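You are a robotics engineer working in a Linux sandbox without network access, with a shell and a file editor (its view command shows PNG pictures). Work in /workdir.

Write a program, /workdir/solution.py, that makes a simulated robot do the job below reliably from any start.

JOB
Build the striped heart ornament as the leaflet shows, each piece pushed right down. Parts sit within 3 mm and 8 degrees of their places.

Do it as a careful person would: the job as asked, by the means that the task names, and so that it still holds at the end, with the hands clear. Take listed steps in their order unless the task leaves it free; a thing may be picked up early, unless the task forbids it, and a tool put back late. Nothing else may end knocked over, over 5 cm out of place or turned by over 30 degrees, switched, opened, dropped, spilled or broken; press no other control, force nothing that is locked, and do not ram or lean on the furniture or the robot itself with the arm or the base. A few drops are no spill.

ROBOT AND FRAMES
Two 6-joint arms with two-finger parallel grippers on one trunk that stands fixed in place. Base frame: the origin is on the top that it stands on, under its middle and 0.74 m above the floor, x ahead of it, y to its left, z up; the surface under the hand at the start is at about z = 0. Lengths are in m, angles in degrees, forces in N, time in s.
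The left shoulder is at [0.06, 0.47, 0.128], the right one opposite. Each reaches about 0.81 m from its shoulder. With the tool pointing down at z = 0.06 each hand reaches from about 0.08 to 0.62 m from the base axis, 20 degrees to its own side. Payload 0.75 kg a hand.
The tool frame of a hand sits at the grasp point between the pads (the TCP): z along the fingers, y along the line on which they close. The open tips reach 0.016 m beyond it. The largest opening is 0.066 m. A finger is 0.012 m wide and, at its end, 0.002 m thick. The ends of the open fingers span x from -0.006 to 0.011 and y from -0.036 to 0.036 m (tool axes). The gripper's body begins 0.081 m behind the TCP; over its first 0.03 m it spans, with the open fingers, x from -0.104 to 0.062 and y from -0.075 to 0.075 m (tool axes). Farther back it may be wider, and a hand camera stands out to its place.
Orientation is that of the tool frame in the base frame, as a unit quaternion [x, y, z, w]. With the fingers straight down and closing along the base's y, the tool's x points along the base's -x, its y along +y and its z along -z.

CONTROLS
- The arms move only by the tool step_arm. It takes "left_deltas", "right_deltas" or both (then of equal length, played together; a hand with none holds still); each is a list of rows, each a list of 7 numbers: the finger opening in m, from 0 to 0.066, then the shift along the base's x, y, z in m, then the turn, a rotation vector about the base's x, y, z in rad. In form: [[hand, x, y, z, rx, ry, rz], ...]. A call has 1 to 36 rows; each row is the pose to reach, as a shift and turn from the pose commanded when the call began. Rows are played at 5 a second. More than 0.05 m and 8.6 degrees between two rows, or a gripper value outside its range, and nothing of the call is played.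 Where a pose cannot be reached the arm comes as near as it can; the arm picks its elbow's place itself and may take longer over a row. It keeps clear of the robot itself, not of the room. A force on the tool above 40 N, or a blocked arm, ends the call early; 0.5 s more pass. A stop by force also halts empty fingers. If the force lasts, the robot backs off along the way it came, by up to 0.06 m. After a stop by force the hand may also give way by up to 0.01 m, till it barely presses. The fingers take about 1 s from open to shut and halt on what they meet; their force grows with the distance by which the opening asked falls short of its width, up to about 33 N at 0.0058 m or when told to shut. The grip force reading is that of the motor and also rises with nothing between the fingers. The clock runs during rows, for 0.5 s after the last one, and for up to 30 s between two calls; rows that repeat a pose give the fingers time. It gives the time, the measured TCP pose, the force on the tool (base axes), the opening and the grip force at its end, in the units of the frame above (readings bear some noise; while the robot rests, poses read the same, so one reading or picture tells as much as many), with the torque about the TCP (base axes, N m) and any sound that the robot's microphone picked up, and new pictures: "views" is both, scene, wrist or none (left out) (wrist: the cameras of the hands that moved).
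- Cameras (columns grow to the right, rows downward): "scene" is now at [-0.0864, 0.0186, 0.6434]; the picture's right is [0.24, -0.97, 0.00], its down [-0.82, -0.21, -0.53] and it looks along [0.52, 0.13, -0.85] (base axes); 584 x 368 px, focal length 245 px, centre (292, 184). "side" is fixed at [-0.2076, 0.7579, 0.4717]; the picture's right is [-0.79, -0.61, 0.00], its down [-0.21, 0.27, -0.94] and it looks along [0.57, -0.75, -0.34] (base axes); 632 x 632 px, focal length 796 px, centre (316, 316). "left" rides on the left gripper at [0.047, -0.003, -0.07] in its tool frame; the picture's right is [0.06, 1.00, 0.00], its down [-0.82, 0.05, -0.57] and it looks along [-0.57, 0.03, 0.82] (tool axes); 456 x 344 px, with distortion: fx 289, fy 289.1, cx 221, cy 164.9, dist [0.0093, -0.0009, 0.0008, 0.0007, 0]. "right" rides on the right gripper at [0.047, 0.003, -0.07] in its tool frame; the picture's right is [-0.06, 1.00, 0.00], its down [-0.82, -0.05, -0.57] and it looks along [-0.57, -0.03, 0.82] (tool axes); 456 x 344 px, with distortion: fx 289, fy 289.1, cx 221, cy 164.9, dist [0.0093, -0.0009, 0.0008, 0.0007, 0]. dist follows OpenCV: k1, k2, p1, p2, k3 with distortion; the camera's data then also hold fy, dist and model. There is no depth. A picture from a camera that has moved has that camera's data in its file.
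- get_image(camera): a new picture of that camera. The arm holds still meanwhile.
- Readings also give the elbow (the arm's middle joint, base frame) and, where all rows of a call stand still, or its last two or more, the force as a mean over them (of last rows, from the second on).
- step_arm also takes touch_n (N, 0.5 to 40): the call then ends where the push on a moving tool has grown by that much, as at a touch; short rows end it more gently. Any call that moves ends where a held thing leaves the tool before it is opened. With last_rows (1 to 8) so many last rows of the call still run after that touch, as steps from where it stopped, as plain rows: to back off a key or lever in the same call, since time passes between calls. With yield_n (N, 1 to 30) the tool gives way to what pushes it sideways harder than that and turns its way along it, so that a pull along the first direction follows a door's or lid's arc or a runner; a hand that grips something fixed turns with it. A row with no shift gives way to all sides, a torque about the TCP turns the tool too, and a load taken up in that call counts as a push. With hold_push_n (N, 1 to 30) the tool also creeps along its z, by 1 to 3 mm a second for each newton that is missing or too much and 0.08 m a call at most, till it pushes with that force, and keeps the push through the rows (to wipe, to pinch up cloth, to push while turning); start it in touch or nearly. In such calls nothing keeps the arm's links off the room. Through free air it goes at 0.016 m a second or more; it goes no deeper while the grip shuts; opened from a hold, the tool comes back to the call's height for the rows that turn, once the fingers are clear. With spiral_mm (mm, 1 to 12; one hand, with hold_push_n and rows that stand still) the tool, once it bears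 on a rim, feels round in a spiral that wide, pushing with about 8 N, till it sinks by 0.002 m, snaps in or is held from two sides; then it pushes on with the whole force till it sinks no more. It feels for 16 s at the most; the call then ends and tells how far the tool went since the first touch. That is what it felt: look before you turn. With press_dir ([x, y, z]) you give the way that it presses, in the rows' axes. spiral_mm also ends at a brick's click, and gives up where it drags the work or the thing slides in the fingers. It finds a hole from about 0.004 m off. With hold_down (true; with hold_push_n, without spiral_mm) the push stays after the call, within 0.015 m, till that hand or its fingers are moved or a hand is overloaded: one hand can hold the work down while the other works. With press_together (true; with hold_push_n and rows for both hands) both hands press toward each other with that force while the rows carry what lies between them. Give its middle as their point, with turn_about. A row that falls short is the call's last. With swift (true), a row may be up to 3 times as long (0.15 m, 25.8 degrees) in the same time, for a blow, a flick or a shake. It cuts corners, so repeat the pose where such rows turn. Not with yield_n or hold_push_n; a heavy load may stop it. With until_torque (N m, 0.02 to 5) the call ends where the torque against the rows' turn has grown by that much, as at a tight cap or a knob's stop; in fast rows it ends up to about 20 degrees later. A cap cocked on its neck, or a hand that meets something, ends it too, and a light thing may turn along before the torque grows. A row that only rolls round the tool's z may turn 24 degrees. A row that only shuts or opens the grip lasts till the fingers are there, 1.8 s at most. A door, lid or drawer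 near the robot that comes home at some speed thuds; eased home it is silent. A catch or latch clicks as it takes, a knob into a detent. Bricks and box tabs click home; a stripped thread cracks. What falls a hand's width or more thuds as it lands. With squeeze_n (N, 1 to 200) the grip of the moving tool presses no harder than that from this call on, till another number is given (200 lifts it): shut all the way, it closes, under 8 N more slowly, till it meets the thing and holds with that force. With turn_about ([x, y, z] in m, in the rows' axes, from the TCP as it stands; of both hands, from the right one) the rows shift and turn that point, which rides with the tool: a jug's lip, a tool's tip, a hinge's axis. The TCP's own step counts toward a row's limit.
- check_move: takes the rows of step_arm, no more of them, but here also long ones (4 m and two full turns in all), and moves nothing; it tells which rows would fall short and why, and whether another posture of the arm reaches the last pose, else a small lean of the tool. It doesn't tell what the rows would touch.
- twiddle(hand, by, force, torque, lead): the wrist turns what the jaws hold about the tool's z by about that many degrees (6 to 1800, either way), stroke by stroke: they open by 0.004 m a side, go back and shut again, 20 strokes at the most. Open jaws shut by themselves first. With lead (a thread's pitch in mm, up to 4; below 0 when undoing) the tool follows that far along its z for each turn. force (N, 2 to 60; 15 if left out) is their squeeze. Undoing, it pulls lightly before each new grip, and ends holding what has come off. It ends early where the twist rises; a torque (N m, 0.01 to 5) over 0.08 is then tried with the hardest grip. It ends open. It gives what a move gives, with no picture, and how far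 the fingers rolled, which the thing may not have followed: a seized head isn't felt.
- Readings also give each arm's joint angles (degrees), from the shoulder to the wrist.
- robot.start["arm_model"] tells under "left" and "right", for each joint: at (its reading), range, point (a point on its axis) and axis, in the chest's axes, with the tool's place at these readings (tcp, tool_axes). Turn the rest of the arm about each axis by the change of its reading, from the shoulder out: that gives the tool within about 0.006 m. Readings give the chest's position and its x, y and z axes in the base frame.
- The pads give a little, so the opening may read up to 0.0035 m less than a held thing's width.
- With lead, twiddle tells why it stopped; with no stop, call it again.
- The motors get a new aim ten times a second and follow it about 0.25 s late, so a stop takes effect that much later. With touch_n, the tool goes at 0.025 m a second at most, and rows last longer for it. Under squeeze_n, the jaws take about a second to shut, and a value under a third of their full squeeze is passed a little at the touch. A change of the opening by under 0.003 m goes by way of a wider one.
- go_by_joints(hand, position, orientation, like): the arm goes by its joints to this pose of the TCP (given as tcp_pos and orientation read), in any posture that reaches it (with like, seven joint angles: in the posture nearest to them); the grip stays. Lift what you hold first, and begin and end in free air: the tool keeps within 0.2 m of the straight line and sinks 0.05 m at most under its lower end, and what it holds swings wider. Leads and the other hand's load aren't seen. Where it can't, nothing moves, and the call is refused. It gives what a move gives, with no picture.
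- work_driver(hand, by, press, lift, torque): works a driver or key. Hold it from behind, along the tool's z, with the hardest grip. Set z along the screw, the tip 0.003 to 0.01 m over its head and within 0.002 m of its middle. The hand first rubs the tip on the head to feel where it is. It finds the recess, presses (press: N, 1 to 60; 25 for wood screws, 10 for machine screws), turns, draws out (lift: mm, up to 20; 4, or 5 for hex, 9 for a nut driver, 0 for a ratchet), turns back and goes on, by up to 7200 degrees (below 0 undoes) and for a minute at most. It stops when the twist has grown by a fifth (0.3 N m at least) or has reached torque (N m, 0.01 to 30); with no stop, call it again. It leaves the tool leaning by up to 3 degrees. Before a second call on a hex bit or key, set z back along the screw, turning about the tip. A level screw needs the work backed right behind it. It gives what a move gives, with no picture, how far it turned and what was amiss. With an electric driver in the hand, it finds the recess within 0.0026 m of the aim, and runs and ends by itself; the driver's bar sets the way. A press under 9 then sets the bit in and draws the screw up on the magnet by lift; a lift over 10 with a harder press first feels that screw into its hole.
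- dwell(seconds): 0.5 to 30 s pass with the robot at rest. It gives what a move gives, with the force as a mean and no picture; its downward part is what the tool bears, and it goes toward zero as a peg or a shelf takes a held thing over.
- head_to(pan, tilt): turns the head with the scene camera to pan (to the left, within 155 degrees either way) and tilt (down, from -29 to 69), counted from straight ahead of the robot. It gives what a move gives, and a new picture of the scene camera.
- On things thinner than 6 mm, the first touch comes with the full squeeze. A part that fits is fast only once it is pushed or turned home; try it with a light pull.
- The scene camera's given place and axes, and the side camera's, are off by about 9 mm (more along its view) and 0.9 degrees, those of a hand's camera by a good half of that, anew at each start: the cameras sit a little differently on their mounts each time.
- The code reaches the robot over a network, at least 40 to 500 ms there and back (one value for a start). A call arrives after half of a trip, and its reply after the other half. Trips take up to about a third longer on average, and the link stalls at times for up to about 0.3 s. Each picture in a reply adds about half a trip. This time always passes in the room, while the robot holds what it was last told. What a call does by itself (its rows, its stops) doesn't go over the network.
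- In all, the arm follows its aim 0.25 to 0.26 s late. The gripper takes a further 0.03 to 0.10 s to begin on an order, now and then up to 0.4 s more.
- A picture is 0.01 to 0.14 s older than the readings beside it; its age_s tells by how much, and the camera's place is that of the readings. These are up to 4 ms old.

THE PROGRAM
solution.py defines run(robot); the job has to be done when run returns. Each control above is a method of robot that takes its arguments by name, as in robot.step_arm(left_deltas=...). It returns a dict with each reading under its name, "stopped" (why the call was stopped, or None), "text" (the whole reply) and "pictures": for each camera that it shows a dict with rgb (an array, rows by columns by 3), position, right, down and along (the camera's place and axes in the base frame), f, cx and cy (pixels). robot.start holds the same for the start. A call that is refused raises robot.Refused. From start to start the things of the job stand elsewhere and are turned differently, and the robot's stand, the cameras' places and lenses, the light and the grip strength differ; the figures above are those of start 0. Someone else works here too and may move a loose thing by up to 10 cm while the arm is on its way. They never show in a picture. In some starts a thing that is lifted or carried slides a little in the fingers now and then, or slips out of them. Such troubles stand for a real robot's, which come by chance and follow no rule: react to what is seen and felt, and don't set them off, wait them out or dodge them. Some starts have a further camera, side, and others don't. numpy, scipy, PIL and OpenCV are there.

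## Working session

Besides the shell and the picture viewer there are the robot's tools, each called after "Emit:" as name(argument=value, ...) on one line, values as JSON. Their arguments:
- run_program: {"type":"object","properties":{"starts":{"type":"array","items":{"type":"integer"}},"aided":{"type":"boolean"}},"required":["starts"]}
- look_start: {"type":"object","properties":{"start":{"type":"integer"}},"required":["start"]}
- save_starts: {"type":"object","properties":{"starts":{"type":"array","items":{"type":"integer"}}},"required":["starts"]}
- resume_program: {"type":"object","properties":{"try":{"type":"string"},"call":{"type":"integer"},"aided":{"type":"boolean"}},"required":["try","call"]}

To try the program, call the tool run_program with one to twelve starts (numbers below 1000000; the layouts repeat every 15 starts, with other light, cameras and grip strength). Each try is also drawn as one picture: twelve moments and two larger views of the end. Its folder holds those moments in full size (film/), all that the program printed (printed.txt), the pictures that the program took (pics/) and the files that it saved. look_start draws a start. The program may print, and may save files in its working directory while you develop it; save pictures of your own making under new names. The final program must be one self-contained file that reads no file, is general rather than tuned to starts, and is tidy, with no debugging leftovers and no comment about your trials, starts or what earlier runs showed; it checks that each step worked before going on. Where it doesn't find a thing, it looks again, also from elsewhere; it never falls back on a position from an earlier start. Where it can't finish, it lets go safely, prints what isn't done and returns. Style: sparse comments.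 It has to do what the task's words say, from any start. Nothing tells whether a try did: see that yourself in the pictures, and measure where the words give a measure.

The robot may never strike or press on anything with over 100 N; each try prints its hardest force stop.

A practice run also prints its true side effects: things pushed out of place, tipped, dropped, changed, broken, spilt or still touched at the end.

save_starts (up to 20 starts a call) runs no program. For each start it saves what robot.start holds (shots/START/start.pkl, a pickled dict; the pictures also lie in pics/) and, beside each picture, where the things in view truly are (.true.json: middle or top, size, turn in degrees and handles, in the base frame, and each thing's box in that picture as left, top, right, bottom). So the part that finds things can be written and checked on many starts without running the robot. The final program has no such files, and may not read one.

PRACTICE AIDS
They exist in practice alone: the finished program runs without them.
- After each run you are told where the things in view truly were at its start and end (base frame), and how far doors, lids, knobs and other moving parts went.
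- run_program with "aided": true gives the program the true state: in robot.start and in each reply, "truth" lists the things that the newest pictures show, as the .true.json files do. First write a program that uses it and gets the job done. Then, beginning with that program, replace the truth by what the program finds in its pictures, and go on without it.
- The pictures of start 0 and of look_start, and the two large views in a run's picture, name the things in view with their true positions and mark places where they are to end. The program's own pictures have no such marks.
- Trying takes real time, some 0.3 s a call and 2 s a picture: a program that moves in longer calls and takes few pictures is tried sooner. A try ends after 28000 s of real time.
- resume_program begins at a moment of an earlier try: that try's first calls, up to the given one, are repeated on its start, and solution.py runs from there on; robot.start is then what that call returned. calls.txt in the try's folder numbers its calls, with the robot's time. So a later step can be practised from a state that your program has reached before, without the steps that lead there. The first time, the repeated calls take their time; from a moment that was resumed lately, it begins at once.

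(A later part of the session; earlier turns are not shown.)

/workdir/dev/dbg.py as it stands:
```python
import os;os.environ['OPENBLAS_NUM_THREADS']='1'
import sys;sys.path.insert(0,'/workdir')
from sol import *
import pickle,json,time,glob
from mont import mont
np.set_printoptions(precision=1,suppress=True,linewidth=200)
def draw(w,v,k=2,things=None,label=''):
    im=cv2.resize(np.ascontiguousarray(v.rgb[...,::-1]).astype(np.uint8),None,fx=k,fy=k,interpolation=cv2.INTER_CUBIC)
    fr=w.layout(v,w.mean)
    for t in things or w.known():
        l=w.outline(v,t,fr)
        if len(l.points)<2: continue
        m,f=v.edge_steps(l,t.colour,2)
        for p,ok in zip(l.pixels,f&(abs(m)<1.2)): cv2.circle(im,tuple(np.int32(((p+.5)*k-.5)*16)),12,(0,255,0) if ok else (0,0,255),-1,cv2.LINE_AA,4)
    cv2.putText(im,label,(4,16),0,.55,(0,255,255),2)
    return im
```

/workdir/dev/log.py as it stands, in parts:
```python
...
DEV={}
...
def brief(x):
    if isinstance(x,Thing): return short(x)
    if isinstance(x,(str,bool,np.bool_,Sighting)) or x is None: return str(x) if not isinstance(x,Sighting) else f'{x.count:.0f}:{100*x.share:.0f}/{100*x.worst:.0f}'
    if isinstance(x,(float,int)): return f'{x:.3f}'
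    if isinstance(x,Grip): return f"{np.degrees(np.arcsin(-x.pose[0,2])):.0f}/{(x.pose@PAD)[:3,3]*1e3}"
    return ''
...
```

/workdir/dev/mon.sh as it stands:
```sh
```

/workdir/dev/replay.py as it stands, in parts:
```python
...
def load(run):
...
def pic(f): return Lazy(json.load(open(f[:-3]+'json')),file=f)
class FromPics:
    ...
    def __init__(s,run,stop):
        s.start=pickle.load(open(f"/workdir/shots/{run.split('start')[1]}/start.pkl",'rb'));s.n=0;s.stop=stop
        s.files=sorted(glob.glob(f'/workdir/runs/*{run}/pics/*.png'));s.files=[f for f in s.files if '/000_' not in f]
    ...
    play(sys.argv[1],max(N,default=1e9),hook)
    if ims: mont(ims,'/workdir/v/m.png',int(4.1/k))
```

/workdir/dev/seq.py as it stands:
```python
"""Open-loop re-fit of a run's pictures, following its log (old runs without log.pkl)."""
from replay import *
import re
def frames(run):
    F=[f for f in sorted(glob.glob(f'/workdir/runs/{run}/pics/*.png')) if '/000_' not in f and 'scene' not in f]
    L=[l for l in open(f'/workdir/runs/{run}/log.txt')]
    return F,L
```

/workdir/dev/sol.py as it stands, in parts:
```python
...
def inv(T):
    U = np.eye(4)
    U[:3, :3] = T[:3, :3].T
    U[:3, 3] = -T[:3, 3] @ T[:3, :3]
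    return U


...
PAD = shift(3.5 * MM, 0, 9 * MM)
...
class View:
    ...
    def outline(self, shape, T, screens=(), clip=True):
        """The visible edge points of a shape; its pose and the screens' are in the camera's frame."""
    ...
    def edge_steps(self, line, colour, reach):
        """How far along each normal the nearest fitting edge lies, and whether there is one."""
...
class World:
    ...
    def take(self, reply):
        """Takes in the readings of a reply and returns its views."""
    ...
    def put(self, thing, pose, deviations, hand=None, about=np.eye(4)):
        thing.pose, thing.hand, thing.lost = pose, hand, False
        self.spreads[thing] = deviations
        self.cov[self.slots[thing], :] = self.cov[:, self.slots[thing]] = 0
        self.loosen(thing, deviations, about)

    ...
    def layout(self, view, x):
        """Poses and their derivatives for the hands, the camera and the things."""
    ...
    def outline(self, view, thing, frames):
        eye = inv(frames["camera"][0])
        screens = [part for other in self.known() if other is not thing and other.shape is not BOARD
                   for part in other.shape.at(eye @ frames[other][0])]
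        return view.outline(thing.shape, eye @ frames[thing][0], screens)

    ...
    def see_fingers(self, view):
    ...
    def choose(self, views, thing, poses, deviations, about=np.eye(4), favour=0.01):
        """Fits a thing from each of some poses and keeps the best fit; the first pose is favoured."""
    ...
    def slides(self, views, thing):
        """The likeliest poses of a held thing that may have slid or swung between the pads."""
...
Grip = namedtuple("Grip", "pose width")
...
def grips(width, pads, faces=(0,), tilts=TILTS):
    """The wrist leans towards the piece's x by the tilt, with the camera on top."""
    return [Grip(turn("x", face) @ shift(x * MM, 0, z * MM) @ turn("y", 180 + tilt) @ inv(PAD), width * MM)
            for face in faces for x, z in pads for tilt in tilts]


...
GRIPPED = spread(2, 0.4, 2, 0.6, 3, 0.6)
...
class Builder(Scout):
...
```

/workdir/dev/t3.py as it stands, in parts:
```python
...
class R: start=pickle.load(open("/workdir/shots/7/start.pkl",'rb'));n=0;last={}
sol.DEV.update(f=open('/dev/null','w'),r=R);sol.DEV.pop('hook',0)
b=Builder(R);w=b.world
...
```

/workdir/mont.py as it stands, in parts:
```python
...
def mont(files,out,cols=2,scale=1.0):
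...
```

```bash
cd /workdir/dev && rm seq.py && cat > t5.py <<'E'
from replay import *
# in-hand fit of single pictures: run file hand piece tilt padx padz width
ims=[]
for run,n,hand,k,tilt,px,pz,wd in [('015_start20',55,'left',0,50,-2,0,.011),('015_start20',295,'right',6,30,0,2.5,.0216),('015_start20',370,'left',8,30,0,0,.0213)]:
    class R: start=pickle.load(open(f"/workdir/shots/{run.split('start')[1]}/start.pkl",'rb'));n=0;last={}
    sol.DEV.update(f=open('/dev/null','w'),r=R)
    b=Builder(R);w=b.world
    for v in b.finger_views: w.see_fingers(v)
    w.cov*=1e-4;w.cov[:6,:6]*=1e4
    v=w.take({'pictures':{hand:pic(f'/workdir/runs/{run}/pics/{n:03d}_{hand}.png')},hand+'_width':wd})
    p=b.pieces[k];held=inv(grips(22,[(px,pz)],tilts=[tilt])[0].pose);w.put(p,held,GRIPPED,hand,inv(held)@PAD)
    s=w.choose(v,p,[held]+w.slides(v,p),GRIPPED,inv(held)@PAD);print(sol.brief(s),sol.brief(Grip(inv(p.pose),0)))
    l=w.outline(v[0],p,w.layout(v[0],w.mean));m,f=v[0].edge_steps(l,p.colour,3)
    for kind in range(4):
        for rim in (0,1):
            q=f&(l.kind==kind)&(l.rim==rim)
            if q.any(): print('  ',kind,rim,q.sum(),np.median(m[q]).round(2))
    ims.append(draw(w,v[0],2.6)[:,280:900])
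mont(ims,'/workdir/v/m.png',3)
E
python3 t5.py
```

```text
72:96/94 52/[-1.3 -0.2  1.1]
   0 1 72 -0.01
150:96/92 32/[-1.  -0.   2.5]
   0 1 58 -0.33
   3 0 32 0.65
   3 1 56 0.2
98:93/66 33/[ 2.  -0.1  4.2]
   0 1 98 0.03
```

View /workdir/v/m.png

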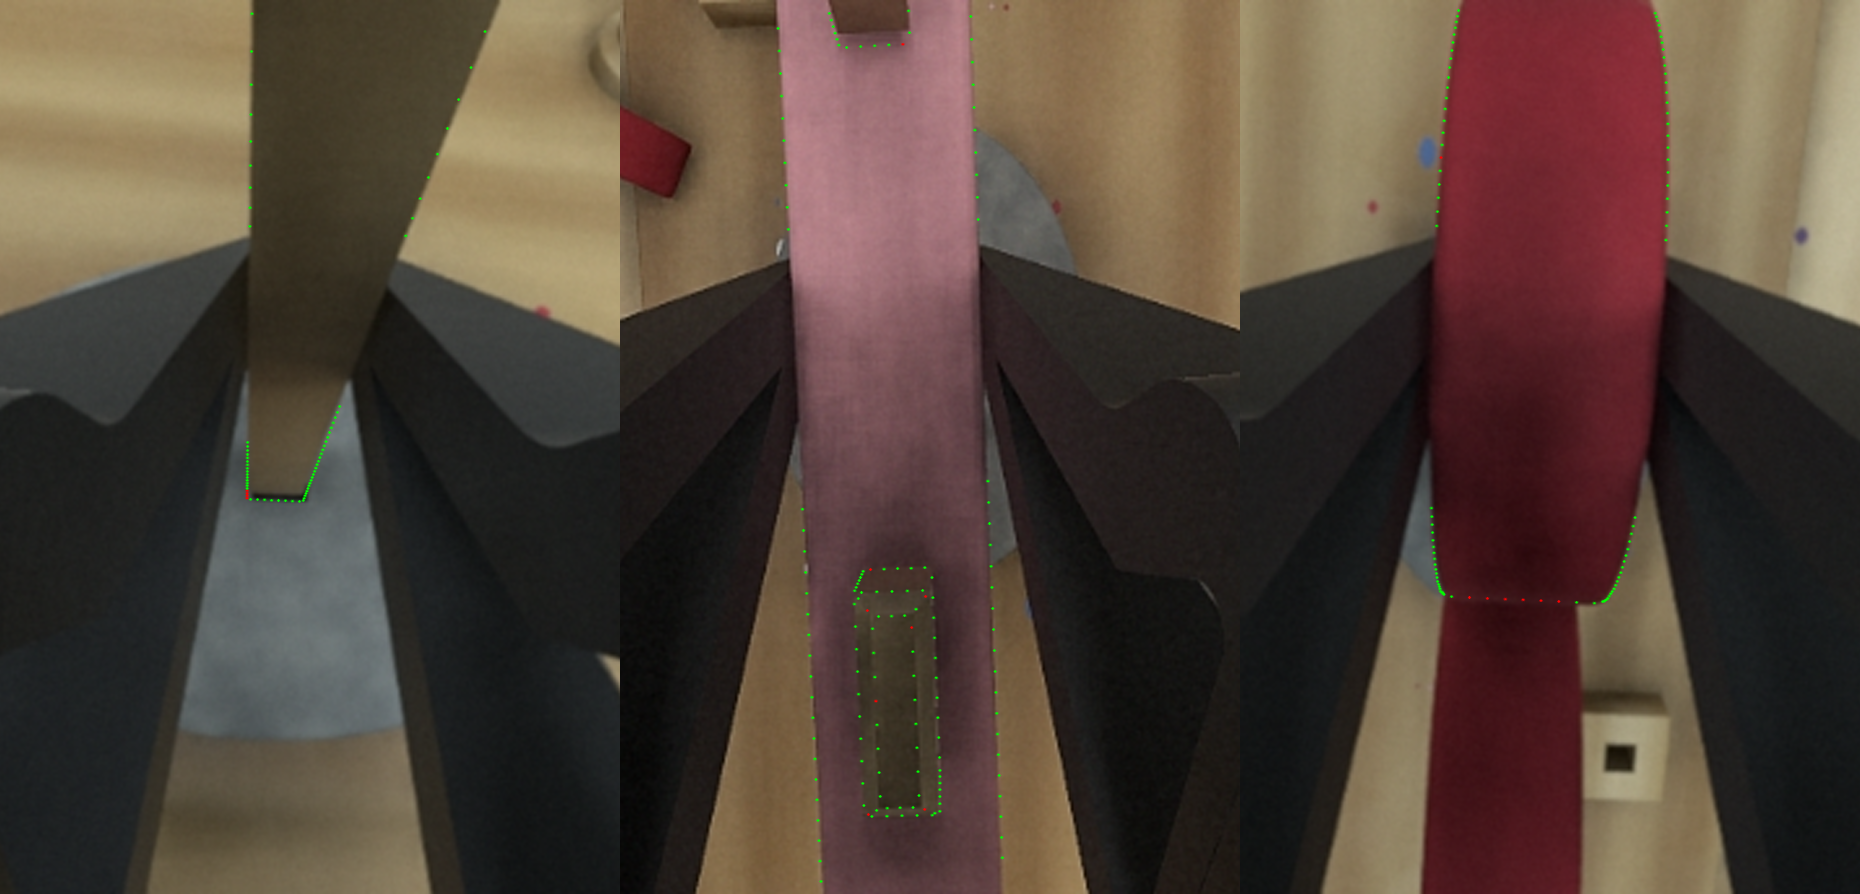

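```bash
cd /workdir; ls; ls src dev; wc -l src/*; ps aux | grep mon.sh | head -3; free -m
```

```text
dev
exp
mont.py
pics
runs
shots
solution.py
src
start0
v
dev:
build.py
dbg.py
ed.py
fric.py
layouts.py
log.py
log.txt
mon.sh
raw.py
raw2.py
replay.py
smoke.py
sol.py
survey0.py
t1.py
t2.py
t3.py
t4.py
t5.py
tbias.py
tcal.py
tdet.py
tplan.py

src:
a_geometry.py
b_kinematics.py
c_vision.py
d_world.py
e_room.py
f_arms.py
g_pieces.py
h_scout.py
i_job.py
  283 src/a_geometry.py
  102 src/b_kinematics.py
  237 src/c_vision.py
  330 src/d_world.py
   99 src/e_room.py
   85 src/f_arms.py
  192 src/g_pieces.py
  207 src/h_scout.py
  333 src/i_job.py
 1868 total
agent     3103  0.0  0.1   5392  4200 ?        S    00:30   0:00 bash mon.sh
agent     3936  0.0  0.0   4320  2680 ?        S    01:30   0:00 grep mon.sh
               total        used        free      shared  buff/cache   available
Mem:            3984         327        3556          13         326        3657
Swap:              0           0           0
```

```bash
cd /workdir; cat src/a_geometry.py src/b_kinematics.py
```

```text
"""Builds the striped heart ornament.

Wire models of the parts are fitted to every picture. One filter estimates the parts' poses
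together with the errors of the arms and cameras, and all moves are planned in that estimate.
Poses are 4 x 4 matrices in metres, angles are in degrees, and shapes are drawn in millimetres.
"""
import heapq
import itertools
from collections import namedtuple
from functools import cached_property

import cv2
import numpy as np
from scipy.spatial import ConvexHull

MM = 0.001
DEG = np.pi / 180
HANDS = ("left", "right")
OTHER = {"left": "right", "right": "left"}
SIDE = {"left": 1, "right": -1}
norm = np.linalg.norm


class Setback(Exception):
    """A step did not work and has to be tried anew."""


# ---------------------------------------------------------------- poses

def shift(x=0.0, y=0.0, z=0.0):
    T = np.eye(4)
    T[:3, 3] = x, y, z
    return T


def turn(axis, angle):
    i, j = {"x": (1, 2), "y": (2, 0), "z": (0, 1)}[axis]
    T = np.eye(4)
    T[i, i] = T[j, j] = np.cos(angle * DEG)
    T[j, i] = np.sin(angle * DEG)
    T[i, j] = -T[j, i]
    return T


def nudge(twist):
    T = shift(*twist[:3])
    T[:3, :3] = cv2.Rodrigues(np.array(twist[3:], float))[0]
    return T


def twist_of(T):
    return np.r_[T[:3, 3], cv2.Rodrigues(T[:3, :3].copy())[0].ravel()]


def angle_between(A, B):
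    return np.arccos(np.clip((np.sum(A[:3, :3] * B[:3, :3]) - 1) / 2, -1, 1)) / DEG


def distance(A, B):
    return norm(A[:3, 3] - B[:3, 3])


def heading(T):
    return np.arctan2(T[1, 0], T[0, 0]) / DEG


def inv(T):
    U = np.eye(4)
    U[:3, :3] = T[:3, :3].T
    U[:3, 3] = -T[:3, 3] @ T[:3, :3]
    return U


def apply(T, points):
    return points @ T[:3, :3].T + T[:3, 3]


def adjoint(T):
    A = np.zeros((6, 6))
    A[:3, :3] = A[3:, 3:] = T[:3, :3]
    A[:3, 3:] = np.cross(T[:3, 3], T[:3, :3].T).T
    return A


def between(A, B, share):
    return A @ nudge(share * twist_of(inv(A) @ B))


def unit(v):
    return v / np.maximum(norm(v, axis=-1, keepdims=True), 1e-12)


def spread(x, y, z, roll, pitch, yaw):
    return np.r_[np.array([x, y, z]) * MM, np.array([roll, pitch, yaw]) * DEG]


def sigmoid(x):
    return 0.5 + 0.5 * np.tanh(x / 2)


# ---------------------------------------------------------------- shapes

def rectangle(a, b, z, x=0, y=0):
    return np.array([[x + a, y + b, z], [x - a, y + b, z], [x - a, y - b, z], [x + a, y - b, z]], float)


def oval(a, b, z, corners=32):
    t = np.arange(corners) * 2 * np.pi / corners
    return np.c_[a * np.cos(t), b * np.sin(t), np.full(corners, z)]


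def box(xs, ys, zs):
    return np.array(list(itertools.product(xs, ys, zs)), float)


class Solid:
    """The convex hull of some corners."""

    def __init__(self, *corners):
        self.corners = np.concatenate(corners) * MM
        hull = ConvexHull(self.corners)
        low, high = self.corners.min(0), self.corners.max(0)
        bounds = np.r_[np.c_[np.eye(3), -high], np.c_[-np.eye(3), low]]
        self.planes = np.unique(np.r_[hull.equations, bounds].round(6), axis=0)
        self.triangles = self.corners[hull.simplices]
        self.centre = (low + high) / 2
        self.radius = norm(self.corners - self.centre, axis=1).max()

    @cached_property
    def skin(self):
        points, spacing = [], max(4 * MM, self.radius / 12)
        for a, b, c in self.triangles:
            n = int(3 * max(norm(a - b), norm(b - c), norm(c - a)) / spacing) + 1
            i, j = np.triu_indices(n + 1)
            points.append(a + np.outer(i / n, b - a) + np.outer(1 - j / n, c - a))
        points = np.concatenate(points)
        keep = np.unique((points / spacing).round(), axis=0, return_index=True)[1]
        return np.r_[self.corners, points[keep]]

    def blocks(self, eye, points, margin):
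        height = self.planes[:, :3] @ eye + self.planes[:, 3] - margin
        slope = (points - eye) @ self.planes[:, :3].T + 1e-12
        t = -height / slope
        return np.where(slope < 0, t, 0).max(1) < np.where(slope > 0, t, 1).min(1)


BODY, HOLE, BORE, TRIM = range(4)


class Shape:
    """Solids, and points along their edges with the normals and widths of the two faces there."""

    def __init__(self, rests=(np.eye(4),), twins=(np.eye(4), turn("z", 180)), step=2.5, rounding=0.3):
        self.rests, self.twins, self.step, self.rounding = rests, twins, step, rounding
        self.solids, self.edges, self.passage = [], [], None

    def edge(self, a, b, faces, widths, outward, kind):
        count = max(1, round(norm(b - a) / (self.step if norm(b - a) > 15 else 1.5)))
        sharp = kind in (HOLE, BORE) or faces[0] @ faces[1] < 0.8
        rest = np.r_[unit(b - a), faces[0], faces[1], unit(outward), np.array(widths) * MM, sharp, kind]
        self.edges += [np.r_[(a + (b - a) * (k + 0.5) / count) * MM, rest] for k in range(count)]

    def loft(self, A, B, kind=BODY, caps=(True, True)):
        centre = (A.mean(0) + B.mean(0)) / 2
        up = unit(B.mean(0) - centre)
        N = unit(np.cross(np.roll(A, -1, 0) - A, B - A))
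        N *= np.sign(((A - centre) * N).sum(1))[:, None]
        sides = norm(np.roll(A, -1, 0) - A, axis=1)
        for i in range(len(A)):
            for ring, cap, there in ((A, -up, caps[0]), (B, up, caps[1])):
                if there:
                    across = unit(N[i - 1] - up * (N[i - 1] @ up))
                    widths = norm(B[i] - A[i]), np.ptp(ring @ across)
                    self.edge(ring[i - 1], ring[i], (N[i - 1], cap), widths, N[i - 1] + cap, kind)
            self.edge(A[i], B[i], (N[i - 1], N[i]), sides[[i - 1, i]], N[i - 1] + N[i], kind)
        self.solids.append(Solid(A, B))
        return self

    def hole(self, rim, kind=HOLE):
        face = np.array([0, 0, np.sign(rim[0, 2]) * (1 if kind == HOLE else -1)])
        for a, b in zip(np.roll(rim, 1, 0), rim):
            self.edge(a, b, (face, face), (12, 12), rim.mean(0) - (a + b) / 2, kind)
        return self

    def bore(self, rim):
        """A hole right through, so that the far rim shows within the near one."""
        rims = rim, rim * [1, 1, -1]
        for end, kind in itertools.product(rims, (HOLE, BORE)):
            self.hole(end, kind)
        self.passage = Solid(*rims)
        return self

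    @cached_property
    def table(self):
        return np.array(self.edges)

    @cached_property
    def stretch(self):
        """Numbers the stretches of edge whose points share their errors."""
        key = np.c_[self.table[:, :3] / (16 * self.step * MM), 1.4 * self.table[:, 12:15], self.table[:, 18]]
        return np.unique(key.round() + 0, axis=0, return_inverse=True)[1].ravel()

    @cached_property
    def corners(self):
        return np.concatenate([solid.corners for solid in self.solids])

    @cached_property
    def radius(self):
        return norm(self.corners, axis=1).max()

    def foot(self, T):
        return apply(T, self.corners)[:, 2].min()

    def at(self, T):
        return [(solid, T) for solid in self.solids]


def slat_shape(bottom, top, tenons=False):
    shape = Shape(rests=[turn("x", a) for a in (0, 90, 180)])
    shape.loft(rectangle(bottom / 2, 11, -11.5), rectangle(top / 2, 11, 11.5))
    if not tenons:
        return shape.bore(rectangle(6.5, 6.5, 11.5))
    shape.hole(rectangle(6.5, 6.5, -11.5))
    for x in (-42, 42):
        shape.loft(rectangle(12, 4, 11.5, x), rectangle(12, 4, 21.5, x), TRIM)
        shape.loft(rectangle(12, 4, 21.5, x), rectangle(10, 2, 23.5, x), TRIM, (False, True))
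    return shape


def lobe_shape():
    t = np.linspace(0, np.pi, 25)
    arc = np.c_[41.5 * np.cos(t), np.full(25, -11), 40 * np.sin(t) - 20]
    return Shape(rests=[turn("x", a) for a in (0, 90, 180)]).loft(arc, arc + [0, 22, 0])


def upright_twins(step):
    return [turn("z", a) @ turn("x", b) for b in (0, 180) for a in range(0, 360, step)]


def dowel_shape():
    shape = Shape(rests=[np.eye(4), turn("y", 90)], twins=upright_twins(90), rounding=0)
    shape.loft(rectangle(6, 6, -78.5), rectangle(6, 6, 78.5))
    for end in (-1, 1):
        shape.loft(rectangle(6, 6, 78.5 * end), rectangle(4, 4, 80.5 * end), caps=(False, True))
    return shape


def spool_shape():
    shape = Shape(rests=[np.eye(4), turn("y", 90)], twins=upright_twins(30))
    for radius, low, high in ((16, -17, -8), (12, -8, 8), (16, 8, 17)):
        shape.loft(oval(radius, radius, low), oval(radius, radius, high))
    return shape.bore(oval(9, 9, 17))


def leaflet_shape():
    shape = Shape(twins=[np.eye(4)], step=10)
    sheet = np.array([[0, -210, 0], [0, 210, 0], [191, 210, 264], [191, -210, 264]], float)
    shape.loft(sheet, sheet + [1.6, 0, -1.2])
    shape.solids.append(Solid(sheet + [2, 0, 0], box([193], (-210, 210), [0])))
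    return shape


def finger_shape(side):
    """A finger whose pad lies at y = 0, with the edges that its own camera sees."""
    mirror = np.array([1.0, side, 1])
    shape = Shape(rounding=0)
    shape.solids.append(Solid(*[mirror * ring for ring in (
        box((-3, 9), (0, 2.5), [16]), box((-15, 18), (2, 16), [-16]),
        box((-27, 30), (4, 27), [-50]), box((-22, 24), (4, 29), [-72]))]))
    for a, b, outward in (((-1.1, 0.1, 16), (8.8, 0.1, 16), (0, -1, 0)),
                          ((-1.1, 0.1, 16), (-12, 2.9, -16), (-1, -1, 0)),
                          ((8.8, 2, 16), (15.4, 15.4, -16), (1, 0, 0))):
        faces = np.array([[0, 0, 1], [0, 0, -1]])
        shape.edge(mirror * a, mirror * b, faces, (10, 10), mirror * outward, BODY)
    return shape


BOARD_TOP = 9 * MM
BOARD = Shape(step=10).loft(rectangle(360, 150, 0), rectangle(360, 150, 9), TRIM)
HOLDER = Shape(twins=upright_twins(90)).loft(rectangle(20, 20, -10), rectangle(20, 20, 10))
BASE = Shape().loft(oval(80, 55, -16, 64), oval(80, 55, 16, 64)).hole(rectangle(6.2, 6.2, 16))
LEAFLET = leaflet_shape()
FINGERS = {side: finger_shape(side) for side in (1, -1)}
# ---------------------------------------------------------------- arm geometry

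SHOULDER = {hand: shift(0.06, 0.47 * SIDE[hand], 0.128) for hand in HANDS}
UPPER_ARM = (0.05955, 0.3)
FOREARM = 0.3
WRIST = 0.19974
JOINT_AXES = "zyyxyx"
LINKS = [np.eye(4), np.eye(4), shift(UPPER_ARM[0], 0, UPPER_ARM[1]) @ turn("y", -90),
         shift(0.2), shift(FOREARM - 0.2), shift(0.105)]
FLANGE = shift(WRIST - 0.105) @ turn("y", 90)
LINK_MASS = np.array([0, 0.79, 0.32, 0.41, 0.115, 0.6])
LINK_CENTRE = np.array([[0, 0, 0], [20, 0, 226], [105, 0, 0], [51, 0, 0], [47, 0, 10], [8, 0, 25]]) * MM
JOINT_LOW = np.array([-130, -60, 38, -150, 14, -170])
JOINT_HIGH = np.array([130, 67, 165, 150, 122, 170])

PAD = shift(3.5 * MM, 0, 9 * MM)
PALM = [Solid(box((-27, 31), (-77, 77), (-72, -100))),
        Solid(box((-40, 30), (-32, 32), (-80, -225))),
        Solid(box([-105], (-23, 23), [-95]), box([-115], (-23, 23), [-117]), box([-75], (-23, 23), [-137]),
              box([-38], (-23, 23), (-112, -132))),
        Solid(box((42, 62), (-10, 10), (-70, -92)), box([25], (-6, 6), (-80, -92)))]


def joint_frames(hand, q):
    T, frames = SHOULDER[hand], []
    for link, axis, angle in zip(LINKS, JOINT_AXES, q):
        T = T @ link @ turn(axis, angle)
        frames.append(T)
    return np.array(frames)


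def tool_at(hand, q):
    return joint_frames(hand, q)[-1] @ FLANGE


def joints_for(hand, T):
    """The elbow-up posture for a tool pose; a pose out of reach gives a straight elbow."""
    wrist = T[:3, 3] - WRIST * T[:3, 2] - SHOULDER[hand][:3, 3]
    a, b, span = np.hypot(*UPPER_ARM), FOREARM, norm(wrist)
    lean = np.arctan2(np.hypot(*wrist[:2]), wrist[2])
    upper = lean - np.arccos(np.clip((a * a + span * span - b * b) / (2 * a * span), -1, 1))
    lower = (lean + np.arccos(np.clip((b * b + span * span - a * a) / (2 * b * span), -1, 1))) / DEG
    waist = np.arctan2(wrist[1], wrist[0]) / DEG
    shoulder = (upper - np.arctan2(*UPPER_ARM)) / DEG
    R = turn("y", 90 - lower) @ turn("z", -waist) @ T @ turn("y", -90)
    hand_angles = np.arctan2([R[1, 0], np.hypot(R[1, 0], R[2, 0]), R[0, 1]], [-R[2, 0], R[0, 0], R[0, 2]])
    return np.r_[waist, shoulder, lower - shoulder, hand_angles / DEG]


def joint_margin(q):
    bracket_to_forearm = 100 + 0.4 * (180 - abs(q[5])) - q[4]
    return min(np.minimum(q - JOINT_LOW, JOINT_HIGH - q).min(), bracket_to_forearm)


def joint_screws(hand, q):
    """Each joint's twist in the base frame, and the torque of gravity about it."""
    frames = joint_frames(hand, q)
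    points = frames[:, :3, 3]
    axes = np.array([T[:3, "xyz".index(axis)] for T, axis in zip(frames, JOINT_AXES)])
    centres = np.array([apply(T, c) for T, c in zip(frames, LINK_CENTRE)])
    moments = np.array([LINK_MASS[i:] @ (centres[i:] - points[i]) for i in range(6)])
    return points, axes, (np.cross(moments, [0, 0, -9.81]) * axes).sum(1)


def hand_solids(T, opening):
    fingers = [(shape.solids[0], T @ shift(y=side * opening / 2)) for side, shape in FINGERS.items()]
    return fingers + [(solid, T) for solid in PALM]


LIMBS = {1: Solid(box((-30, 30), (-45, 45), [0]), box((-30, 85), (-45, 45), [325])),
         2: Solid(box((-25, 320), (-42, 42), (-30, 30)))}


def limb_solids(hand, q):
    frames = joint_frames(hand, q)
    return [(solid, frames[joint]) for joint, solid in LIMBS.items()]


class Reading:
    """An arm's pose and opening as its motors tell them, and the slack in its joints just then."""

    def __init__(self, hand, tool, opening, before=None):
        self.hand, self.tool, self.opening = hand, tool, opening
        self.q = joints_for(hand, tool)
        self.slack = before.slack * np.exp(-norm(self.q - before.q) / 25) if before else np.zeros(6)

    @cached_property
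    def screws(self):
        return joint_screws(self.hand, self.q)


def read_tool(reply, hand):
    quaternion = unit(np.array(reply[hand + "_orientation"]))
    rotation = 2 * np.arctan2(norm(quaternion[:3]), quaternion[3]) * unit(quaternion[:3])
    return nudge(np.r_[reply[hand + "_tcp_pos"], rotation])


def read_camera(picture):
    u, _, v = np.linalg.svd(np.c_[picture["right"], picture["down"], picture["along"]])
    T = shift(*picture["position"])
    T[:3, :3] = u @ v
    return T
```

```bash
cd /workdir; cat src/c_vision.py
```

```text
# ---------------------------------------------------------------- pictures

# log(red / green) and log(blue / green) against the bench's wood, in the light and in the shade
PAINTS = {"purple": ((0.11, 0.8), (0.16, 0.6)), "blue": ((-0.38, 0.61), (-0.29, 0.5)),
          "pink": ((0.12, 0.36), (0.22, 0.28)), "red": ((0.87, 0.44), (0.65, 0.38)),
          "teal": ((-0.9, 0.33), (-0.65, 0.28)), "grey": ((-0.2, 0.3), (-0.13, 0.21)),
          "wood": ((-0.06, 0.08), (0.07, -0.09))}

Outline = namedtuple("Outline", "points pixels normals rim kind stretch sliver")


def sample(image, pixels, method=cv2.INTER_LINEAR):
    pixels = pixels.astype(np.float32)
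    return cv2.remap(image, pixels[..., 0], pixels[..., 1], method, borderMode=cv2.BORDER_REPLICATE)


def neighbours(line):
    """How far inward and outward of each point the next parallel edge of an outline lies."""
    normals, pixels = line.normals.astype(np.float32), line.pixels.astype(np.float32)
    across, along = (axes @ pixels.T for axes in (normals, normals[:, ::-1] * np.float32([1, -1])))
    across, along = (places - places.diagonal()[:, None] for places in (across, along))
    beside = (np.abs(along) < 5) & (np.abs(normals @ normals.T) > 0.8)
    return (across.min(1, keepdims=True, where=beside & (across < -2), initial=-np.inf),
            across.max(1, keepdims=True, where=beside & (across > 2), initial=np.inf))


class View:
    """A picture, with the readings of both arms at that moment."""

    def __init__(self, camera, picture, readings):
        self.camera, self.picture, self.readings = camera, picture, readings
        self.rgb = np.asarray(picture["rgb"], np.float32)
        self.size = np.array(self.rgb.shape[1::-1])
        self.read = read_camera(picture)
        self.focal = np.array([picture["f"], picture.get("fy", picture["f"])])
        self.middle = np.array([picture["cx"], picture["cy"]])
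        self.lens = picture.get("dist", np.zeros(5))
        self.covered = np.zeros(self.rgb.shape[:2], np.uint8)
        self.maps = {}

    def project(self, points):
        x, y = (points[:, :2] / np.maximum(points[:, 2:], 2 * MM)).T
        k1, k2, p1, p2, k3 = self.lens
        r = x * x + y * y
        radial = r * (k1 + r * (k2 + r * k3))
        bend = np.stack([x * radial + 2 * p1 * x * y + p2 * (r + 2 * x * x),
                         y * radial + 2 * p2 * x * y + p1 * (r + 2 * y * y)], 1)
        return (np.stack([x, y], 1) + bend * (r < 2.5)[:, None]) * self.focal + self.middle

    def shows(self, pixels, border=3):
        inside = ((pixels > border) & (pixels < self.size - 1 - border)).all(-1)
        x, y = np.moveaxis(np.clip(pixels, 0, self.size - 1).astype(int), -1, 0)
        return inside & (self.covered[y, x] == 0)

    def cover(self, solids, margin):
        mask = np.zeros_like(self.covered)
        for solid, T in solids:
            corners = apply(T, solid.corners)
            corners = corners[corners[:, 2] > 2 * MM]
            if len(corners) > 2:
                cv2.fillConvexPoly(mask, cv2.convexHull(self.project(corners).round().astype(np.int32)), 1)
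        mask[[0, -1]] = mask[:, [0, -1]] = 1
        self.covered = cv2.dilate(mask, np.ones((2 * margin + 1,) * 2, np.uint8))

    @cached_property
    def channels(self):
        mix = np.array([[0.33, 0.33, 0.33], [1, -1, 0], [0.5, 0.5, -1]], np.float32)
        return cv2.GaussianBlur(self.rgb, (0, 0), 0.7) @ mix.T

    @cached_property
    def tones(self):
        r, g, b = np.moveaxis(np.log(cv2.GaussianBlur(self.rgb, (0, 0), 0.7) + 8), 2, 0)
        tones = np.dstack([r - g, b - g, (r + g + b) / 3])
        wood = tones[(r - b > 0.25) & (g - b > 0.15) & (r - g < 0.45)]
        return tones - (np.median(wood, 0) if len(wood) > 0.02 * r.size else np.float32([0.2, -0.32, 4.76]))

    @cached_property
    def light(self):
        return self.tones[..., 2].copy()

    @cached_property
    def paint_distances(self):
        distances = {}
        for name, (lit, shaded) in PAINTS.items():
            u, v = self.tones[..., 0] - lit[0], self.tones[..., 1] - lit[1]
            du, dv = shaded[0] - lit[0], shaded[1] - lit[1]
            t = np.clip((u * du + v * dv) / (du * du + dv * dv), 0, 1)
            distances[name] = np.hypot(u - t * du, v - t * dv)
        return distances

    def likeness(self, colour):
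        """How much each pixel looks like the colour, from 0 to 1."""
        if colour not in self.maps:
            if colour in PAINTS:
                others = np.min([d for name, d in self.paint_distances.items() if name != colour], 0)
                value = sigmoid((np.minimum(others, 0.35) - self.paint_distances[colour]) / 0.03)
            elif colour == "black":
                value = sigmoid((-0.5 - self.light) / 0.1)
            elif colour == "stone":
                value = self.likeness("grey") * sigmoid((self.light + 0.8) / 0.1)
            else:
                value = self.likeness("stone") * (0.4 + 0.6 * sigmoid((self.light - 0.15) / 0.06))
            self.maps[colour] = value.astype(np.float32)
        return self.maps[colour]

    @cached_property
    def ridges(self):
        """Edge strength from 0 to 1 for eight directions of the edge's normal."""
        gx, gy = (cv2.Sobel(self.channels, -1, *d) / 8 for d in ((1, 0), (0, 1)))
        across = [norm(gx * np.cos(a) + gy * np.sin(a), axis=2) for a in np.arange(8) * np.pi / 8]
        strength = np.array([np.maximum(across[k] - across[k - 4], 0) for k in range(8)], np.float32)
        return strength / (strength + 5)

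    def hints(self, colour):
        """Over 0.5 where the middle of a thing may be: near its colour or, for bare wood, near edges."""
        if colour:
            return cv2.dilate(cv2.blur(self.likeness(colour), (3, 3)), np.ones((11, 11)))
        return cv2.dilate(self.ridges.max(0), np.ones((31, 31)))

    def outline(self, shape, T, screens=(), clip=True):
        """The visible edge points of a shape; its pose and the screens' are in the camera's frame."""
        table, eye = shape.table, inv(T)[:3, 3]
        sight = eye - table[:, :3]
        sight *= self.focal[0] / (sight * sight).sum(1, keepdims=True)
        facing = np.einsum("nk,nfk->fn", sight, table[:, 6:12].reshape(-1, 2, 3))
        widths, sharp, kind = facing * table[:, 15:17].T, table[:, 17] > 0, table[:, 18]
        rim = facing.prod(0) < 0
        shown = rim | sharp & (widths.min(0) > 3)
        far = shown & (kind == BORE)
        if far.any():
            exits = table[far, :2] - 2 * table[far, 2:3] * sight[far, :2] / sight[far, 2:]
            shown[far] = (exits @ shape.passage.planes[:, :2].T + shape.passage.planes[:, 3]).max(1) < -norm(eye) / 80
        index = np.flatnonzero(shown)
        points = apply(T, table[index, :3])
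        keep = points[:, 2] > 0.02
        if clip:
            keep &= self.shows(self.project(points))
        index, points = index[keep], points[keep]
        rays, keep = unit(points), np.ones(len(index), bool)
        own = [(solid, T, -0.2 * MM, 0) for solid in shape.solids if len(shape.solids) > 1]
        for solid, U, margin, short in own + [(solid, U, 0.7 * MM, 6 * MM) for solid, U in screens]:
            centre = apply(U, solid.centre)
            near = keep & (centre @ centre - (rays @ centre) ** 2 < (solid.radius + MM) ** 2)
            near &= (kind[index] != BORE) | (U is not T)
            if near.any():
                V = inv(U)
                keep[near] = ~solid.blocks(V[:3, 3], apply(V, points[near] - short * rays[near]), margin)
        index = index[keep]
        worn = shape.rounding * MM * (sharp & (kind == BODY)) * 2 * np.abs(unit(facing.T).prod(1))
        points = apply(T, table[index, :3] - worn[index, None] * table[index, 12:15])
        pixels = self.project(points)
        along, out = (self.project(points + 1e-4 * table[index, k:k + 3] @ T[:3, :3].T) - pixels for k in (3, 12))
        normals = unit(along[:, ::-1] * [1, -1])
        normals *= np.where((normals * out).sum(1) < 0, -1, 1)[:, None]
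        sliver = widths.max(0) * (sharp & (widths.max(0) <= 3))
        return Outline(points, pixels, normals, rim[index], kind[index], shape.stretch[index], sliver[index])

    def across(self, image, line, steps, method=cv2.INTER_LINEAR):
        pixels = line.pixels[:, None] + steps[:, None] * line.normals[:, None]
        aside = line.normals[:, None, ::-1] * [1, -1]
        return sum(sample(image, pixels + k * aside, method) for k in (-1, 0, 1)) / 3

    def colour_steps(self, line, colour, reach):
        """How far along each normal the colour ends, and whether it does."""
        depth = 5
        steps = np.arange(-int(reach) - depth, int(reach) + depth + 1.0)
        total = self.across(self.likeness(colour), line, steps).cumsum(1)
        drop = (2 * total[:, depth:-depth] - total[:, :-2 * depth] - total[:, 2 * depth:]) / depth
        steps = steps[depth:-depth] + 0.5
        drop *= np.exp(-0.5 * (steps / reach) ** 2)
        moves = steps[drop.argmax(1)]
        seen = self.shows(line.pixels + moves[:, None] * line.normals)
        return moves, (drop.max(1) > 0.25) & line.rim & (line.kind == BODY) & seen

    def edge_steps(self, line, colour, reach):
        """How far along each normal the nearest fitting edge lies, and whether there is one."""
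        steps = np.arange(-int(2 * reach) - 4, int(2 * reach) + 5) / 2
        profile = self.across(self.channels, line, steps, cv2.INTER_CUBIC)
        change = profile[:, 4:-2] - profile[:, 2:-4]
        slope = norm(change, axis=2)
        before, here, after = slope[:, :-2], slope[:, 1:-1], slope[:, 2:]
        fitting = np.ones(here.shape)
        if colour:
            like = self.across(self.likeness(colour), line, steps)
            inside, outside = like[:, :-8], like[:, 8:]
            fitting = 0.25 + np.where(line.rim[:, None], np.maximum(inside - outside, 0), inside * outside)
        if colour == "white":
            fitting[~line.rim] = 1
        fitting[line.kind == TRIM] = 1
        fitting[line.kind == HOLE] = change[line.kind == HOLE, 1:-1, 0] < 0
        fitting[line.kind == BORE] = change[line.kind == BORE, 1:-1, 0] > 0
        steps = steps[4:-4]
        peaks = (here > before) & (here >= after) & (here > 2.5)
        if reach > 2:
            inward, outward = neighbours(line)
            peaks &= (steps > np.minimum(inward / 2, -2)) & (steps < np.maximum(outward / 2, 2))
        merit = peaks * here * fitting * np.exp(-0.5 * (steps / reach) ** 2)
        best = np.arange(len(merit)), merit.argmax(1)
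        bend = np.minimum(before[best] - 2 * here[best] + after[best], -1e-6)
        found = merit[best] > 0
        bloom = 0.12 * line.rim * bool(colour)
        return (steps[best[1]] + 0.25 * (before[best] - after[best]) / bend + bloom) * found, found

    def confirms(self, line, colour):
        """The share of an outline that lies on fitting edges: in all, and in its worst direction."""
        moves, found = self.edge_steps(line, colour, 2)
        found &= np.abs(moves) < 1 + 0.15 * MM * self.focal[0] / line.points[:, 2]
        if colour in PAINTS:
            like = self.across(self.likeness(colour), line, np.array([-4.0, -2, 2, 4]))
            painted = (like[:, :3].max(1) > 0.3) & ~(line.rim & (like[:, 2:].min(1) > 0.6))
            found &= painted | (line.kind != BODY)
        whole, part = (normals.T @ normals for normals in (line.normals, line.normals[found]))
        ratio = np.linalg.solve(whole + 4 * np.eye(2), part + 4 * found.mean() * np.eye(2))
        return found.mean(), np.linalg.eigvals(ratio).real.min()

    def agreement(self, line, colour, shifts):
        """For each of some shifts of an outline: the shares of it that agree and that are in view."""
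        def at(pixels):
            x, y = (np.clip(pixels[..., k] + 0.5, 0, self.size[k] - 1).astype(int) for k in (0, 1))
            return y * self.size[0] + x

        def contrast(image, which):
            step = 1.5 * line.normals[which]
            return image.take(at(pixels[:, which] - step)) - image.take(at(pixels[:, which] + step))

        moved = line.points + shifts[:, None]
        pixels = line.pixels + self.focal * (moved[..., :2] / moved[..., 2:] - line.points[:, :2] / line.points[:, 2:])
        places = at(pixels)
        direction = np.round(np.arctan2(line.normals[:, 1], line.normals[:, 0]) * 8 / np.pi).astype(int) % 8
        merit = self.ridges.take(direction * self.covered.size + places)
        rim, hole = line.rim & (line.kind == BODY), line.kind == HOLE
        if colour:
            merit[:, rim] = 0.4 * merit[:, rim] + 0.6 * contrast(self.likeness(colour), rim)
        merit[:, hole] = 0.4 * merit[:, hole] + 0.6 * np.clip(1.5 * contrast(self.light, hole), -1, 1)
        weights = np.where(rim | hole, 1, 0.4)
        seen = (self.covered.take(places) == 0) * weights / max(weights.sum(), 1)
        return np.array([(seen * merit).sum(1), seen.sum(1)])
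```

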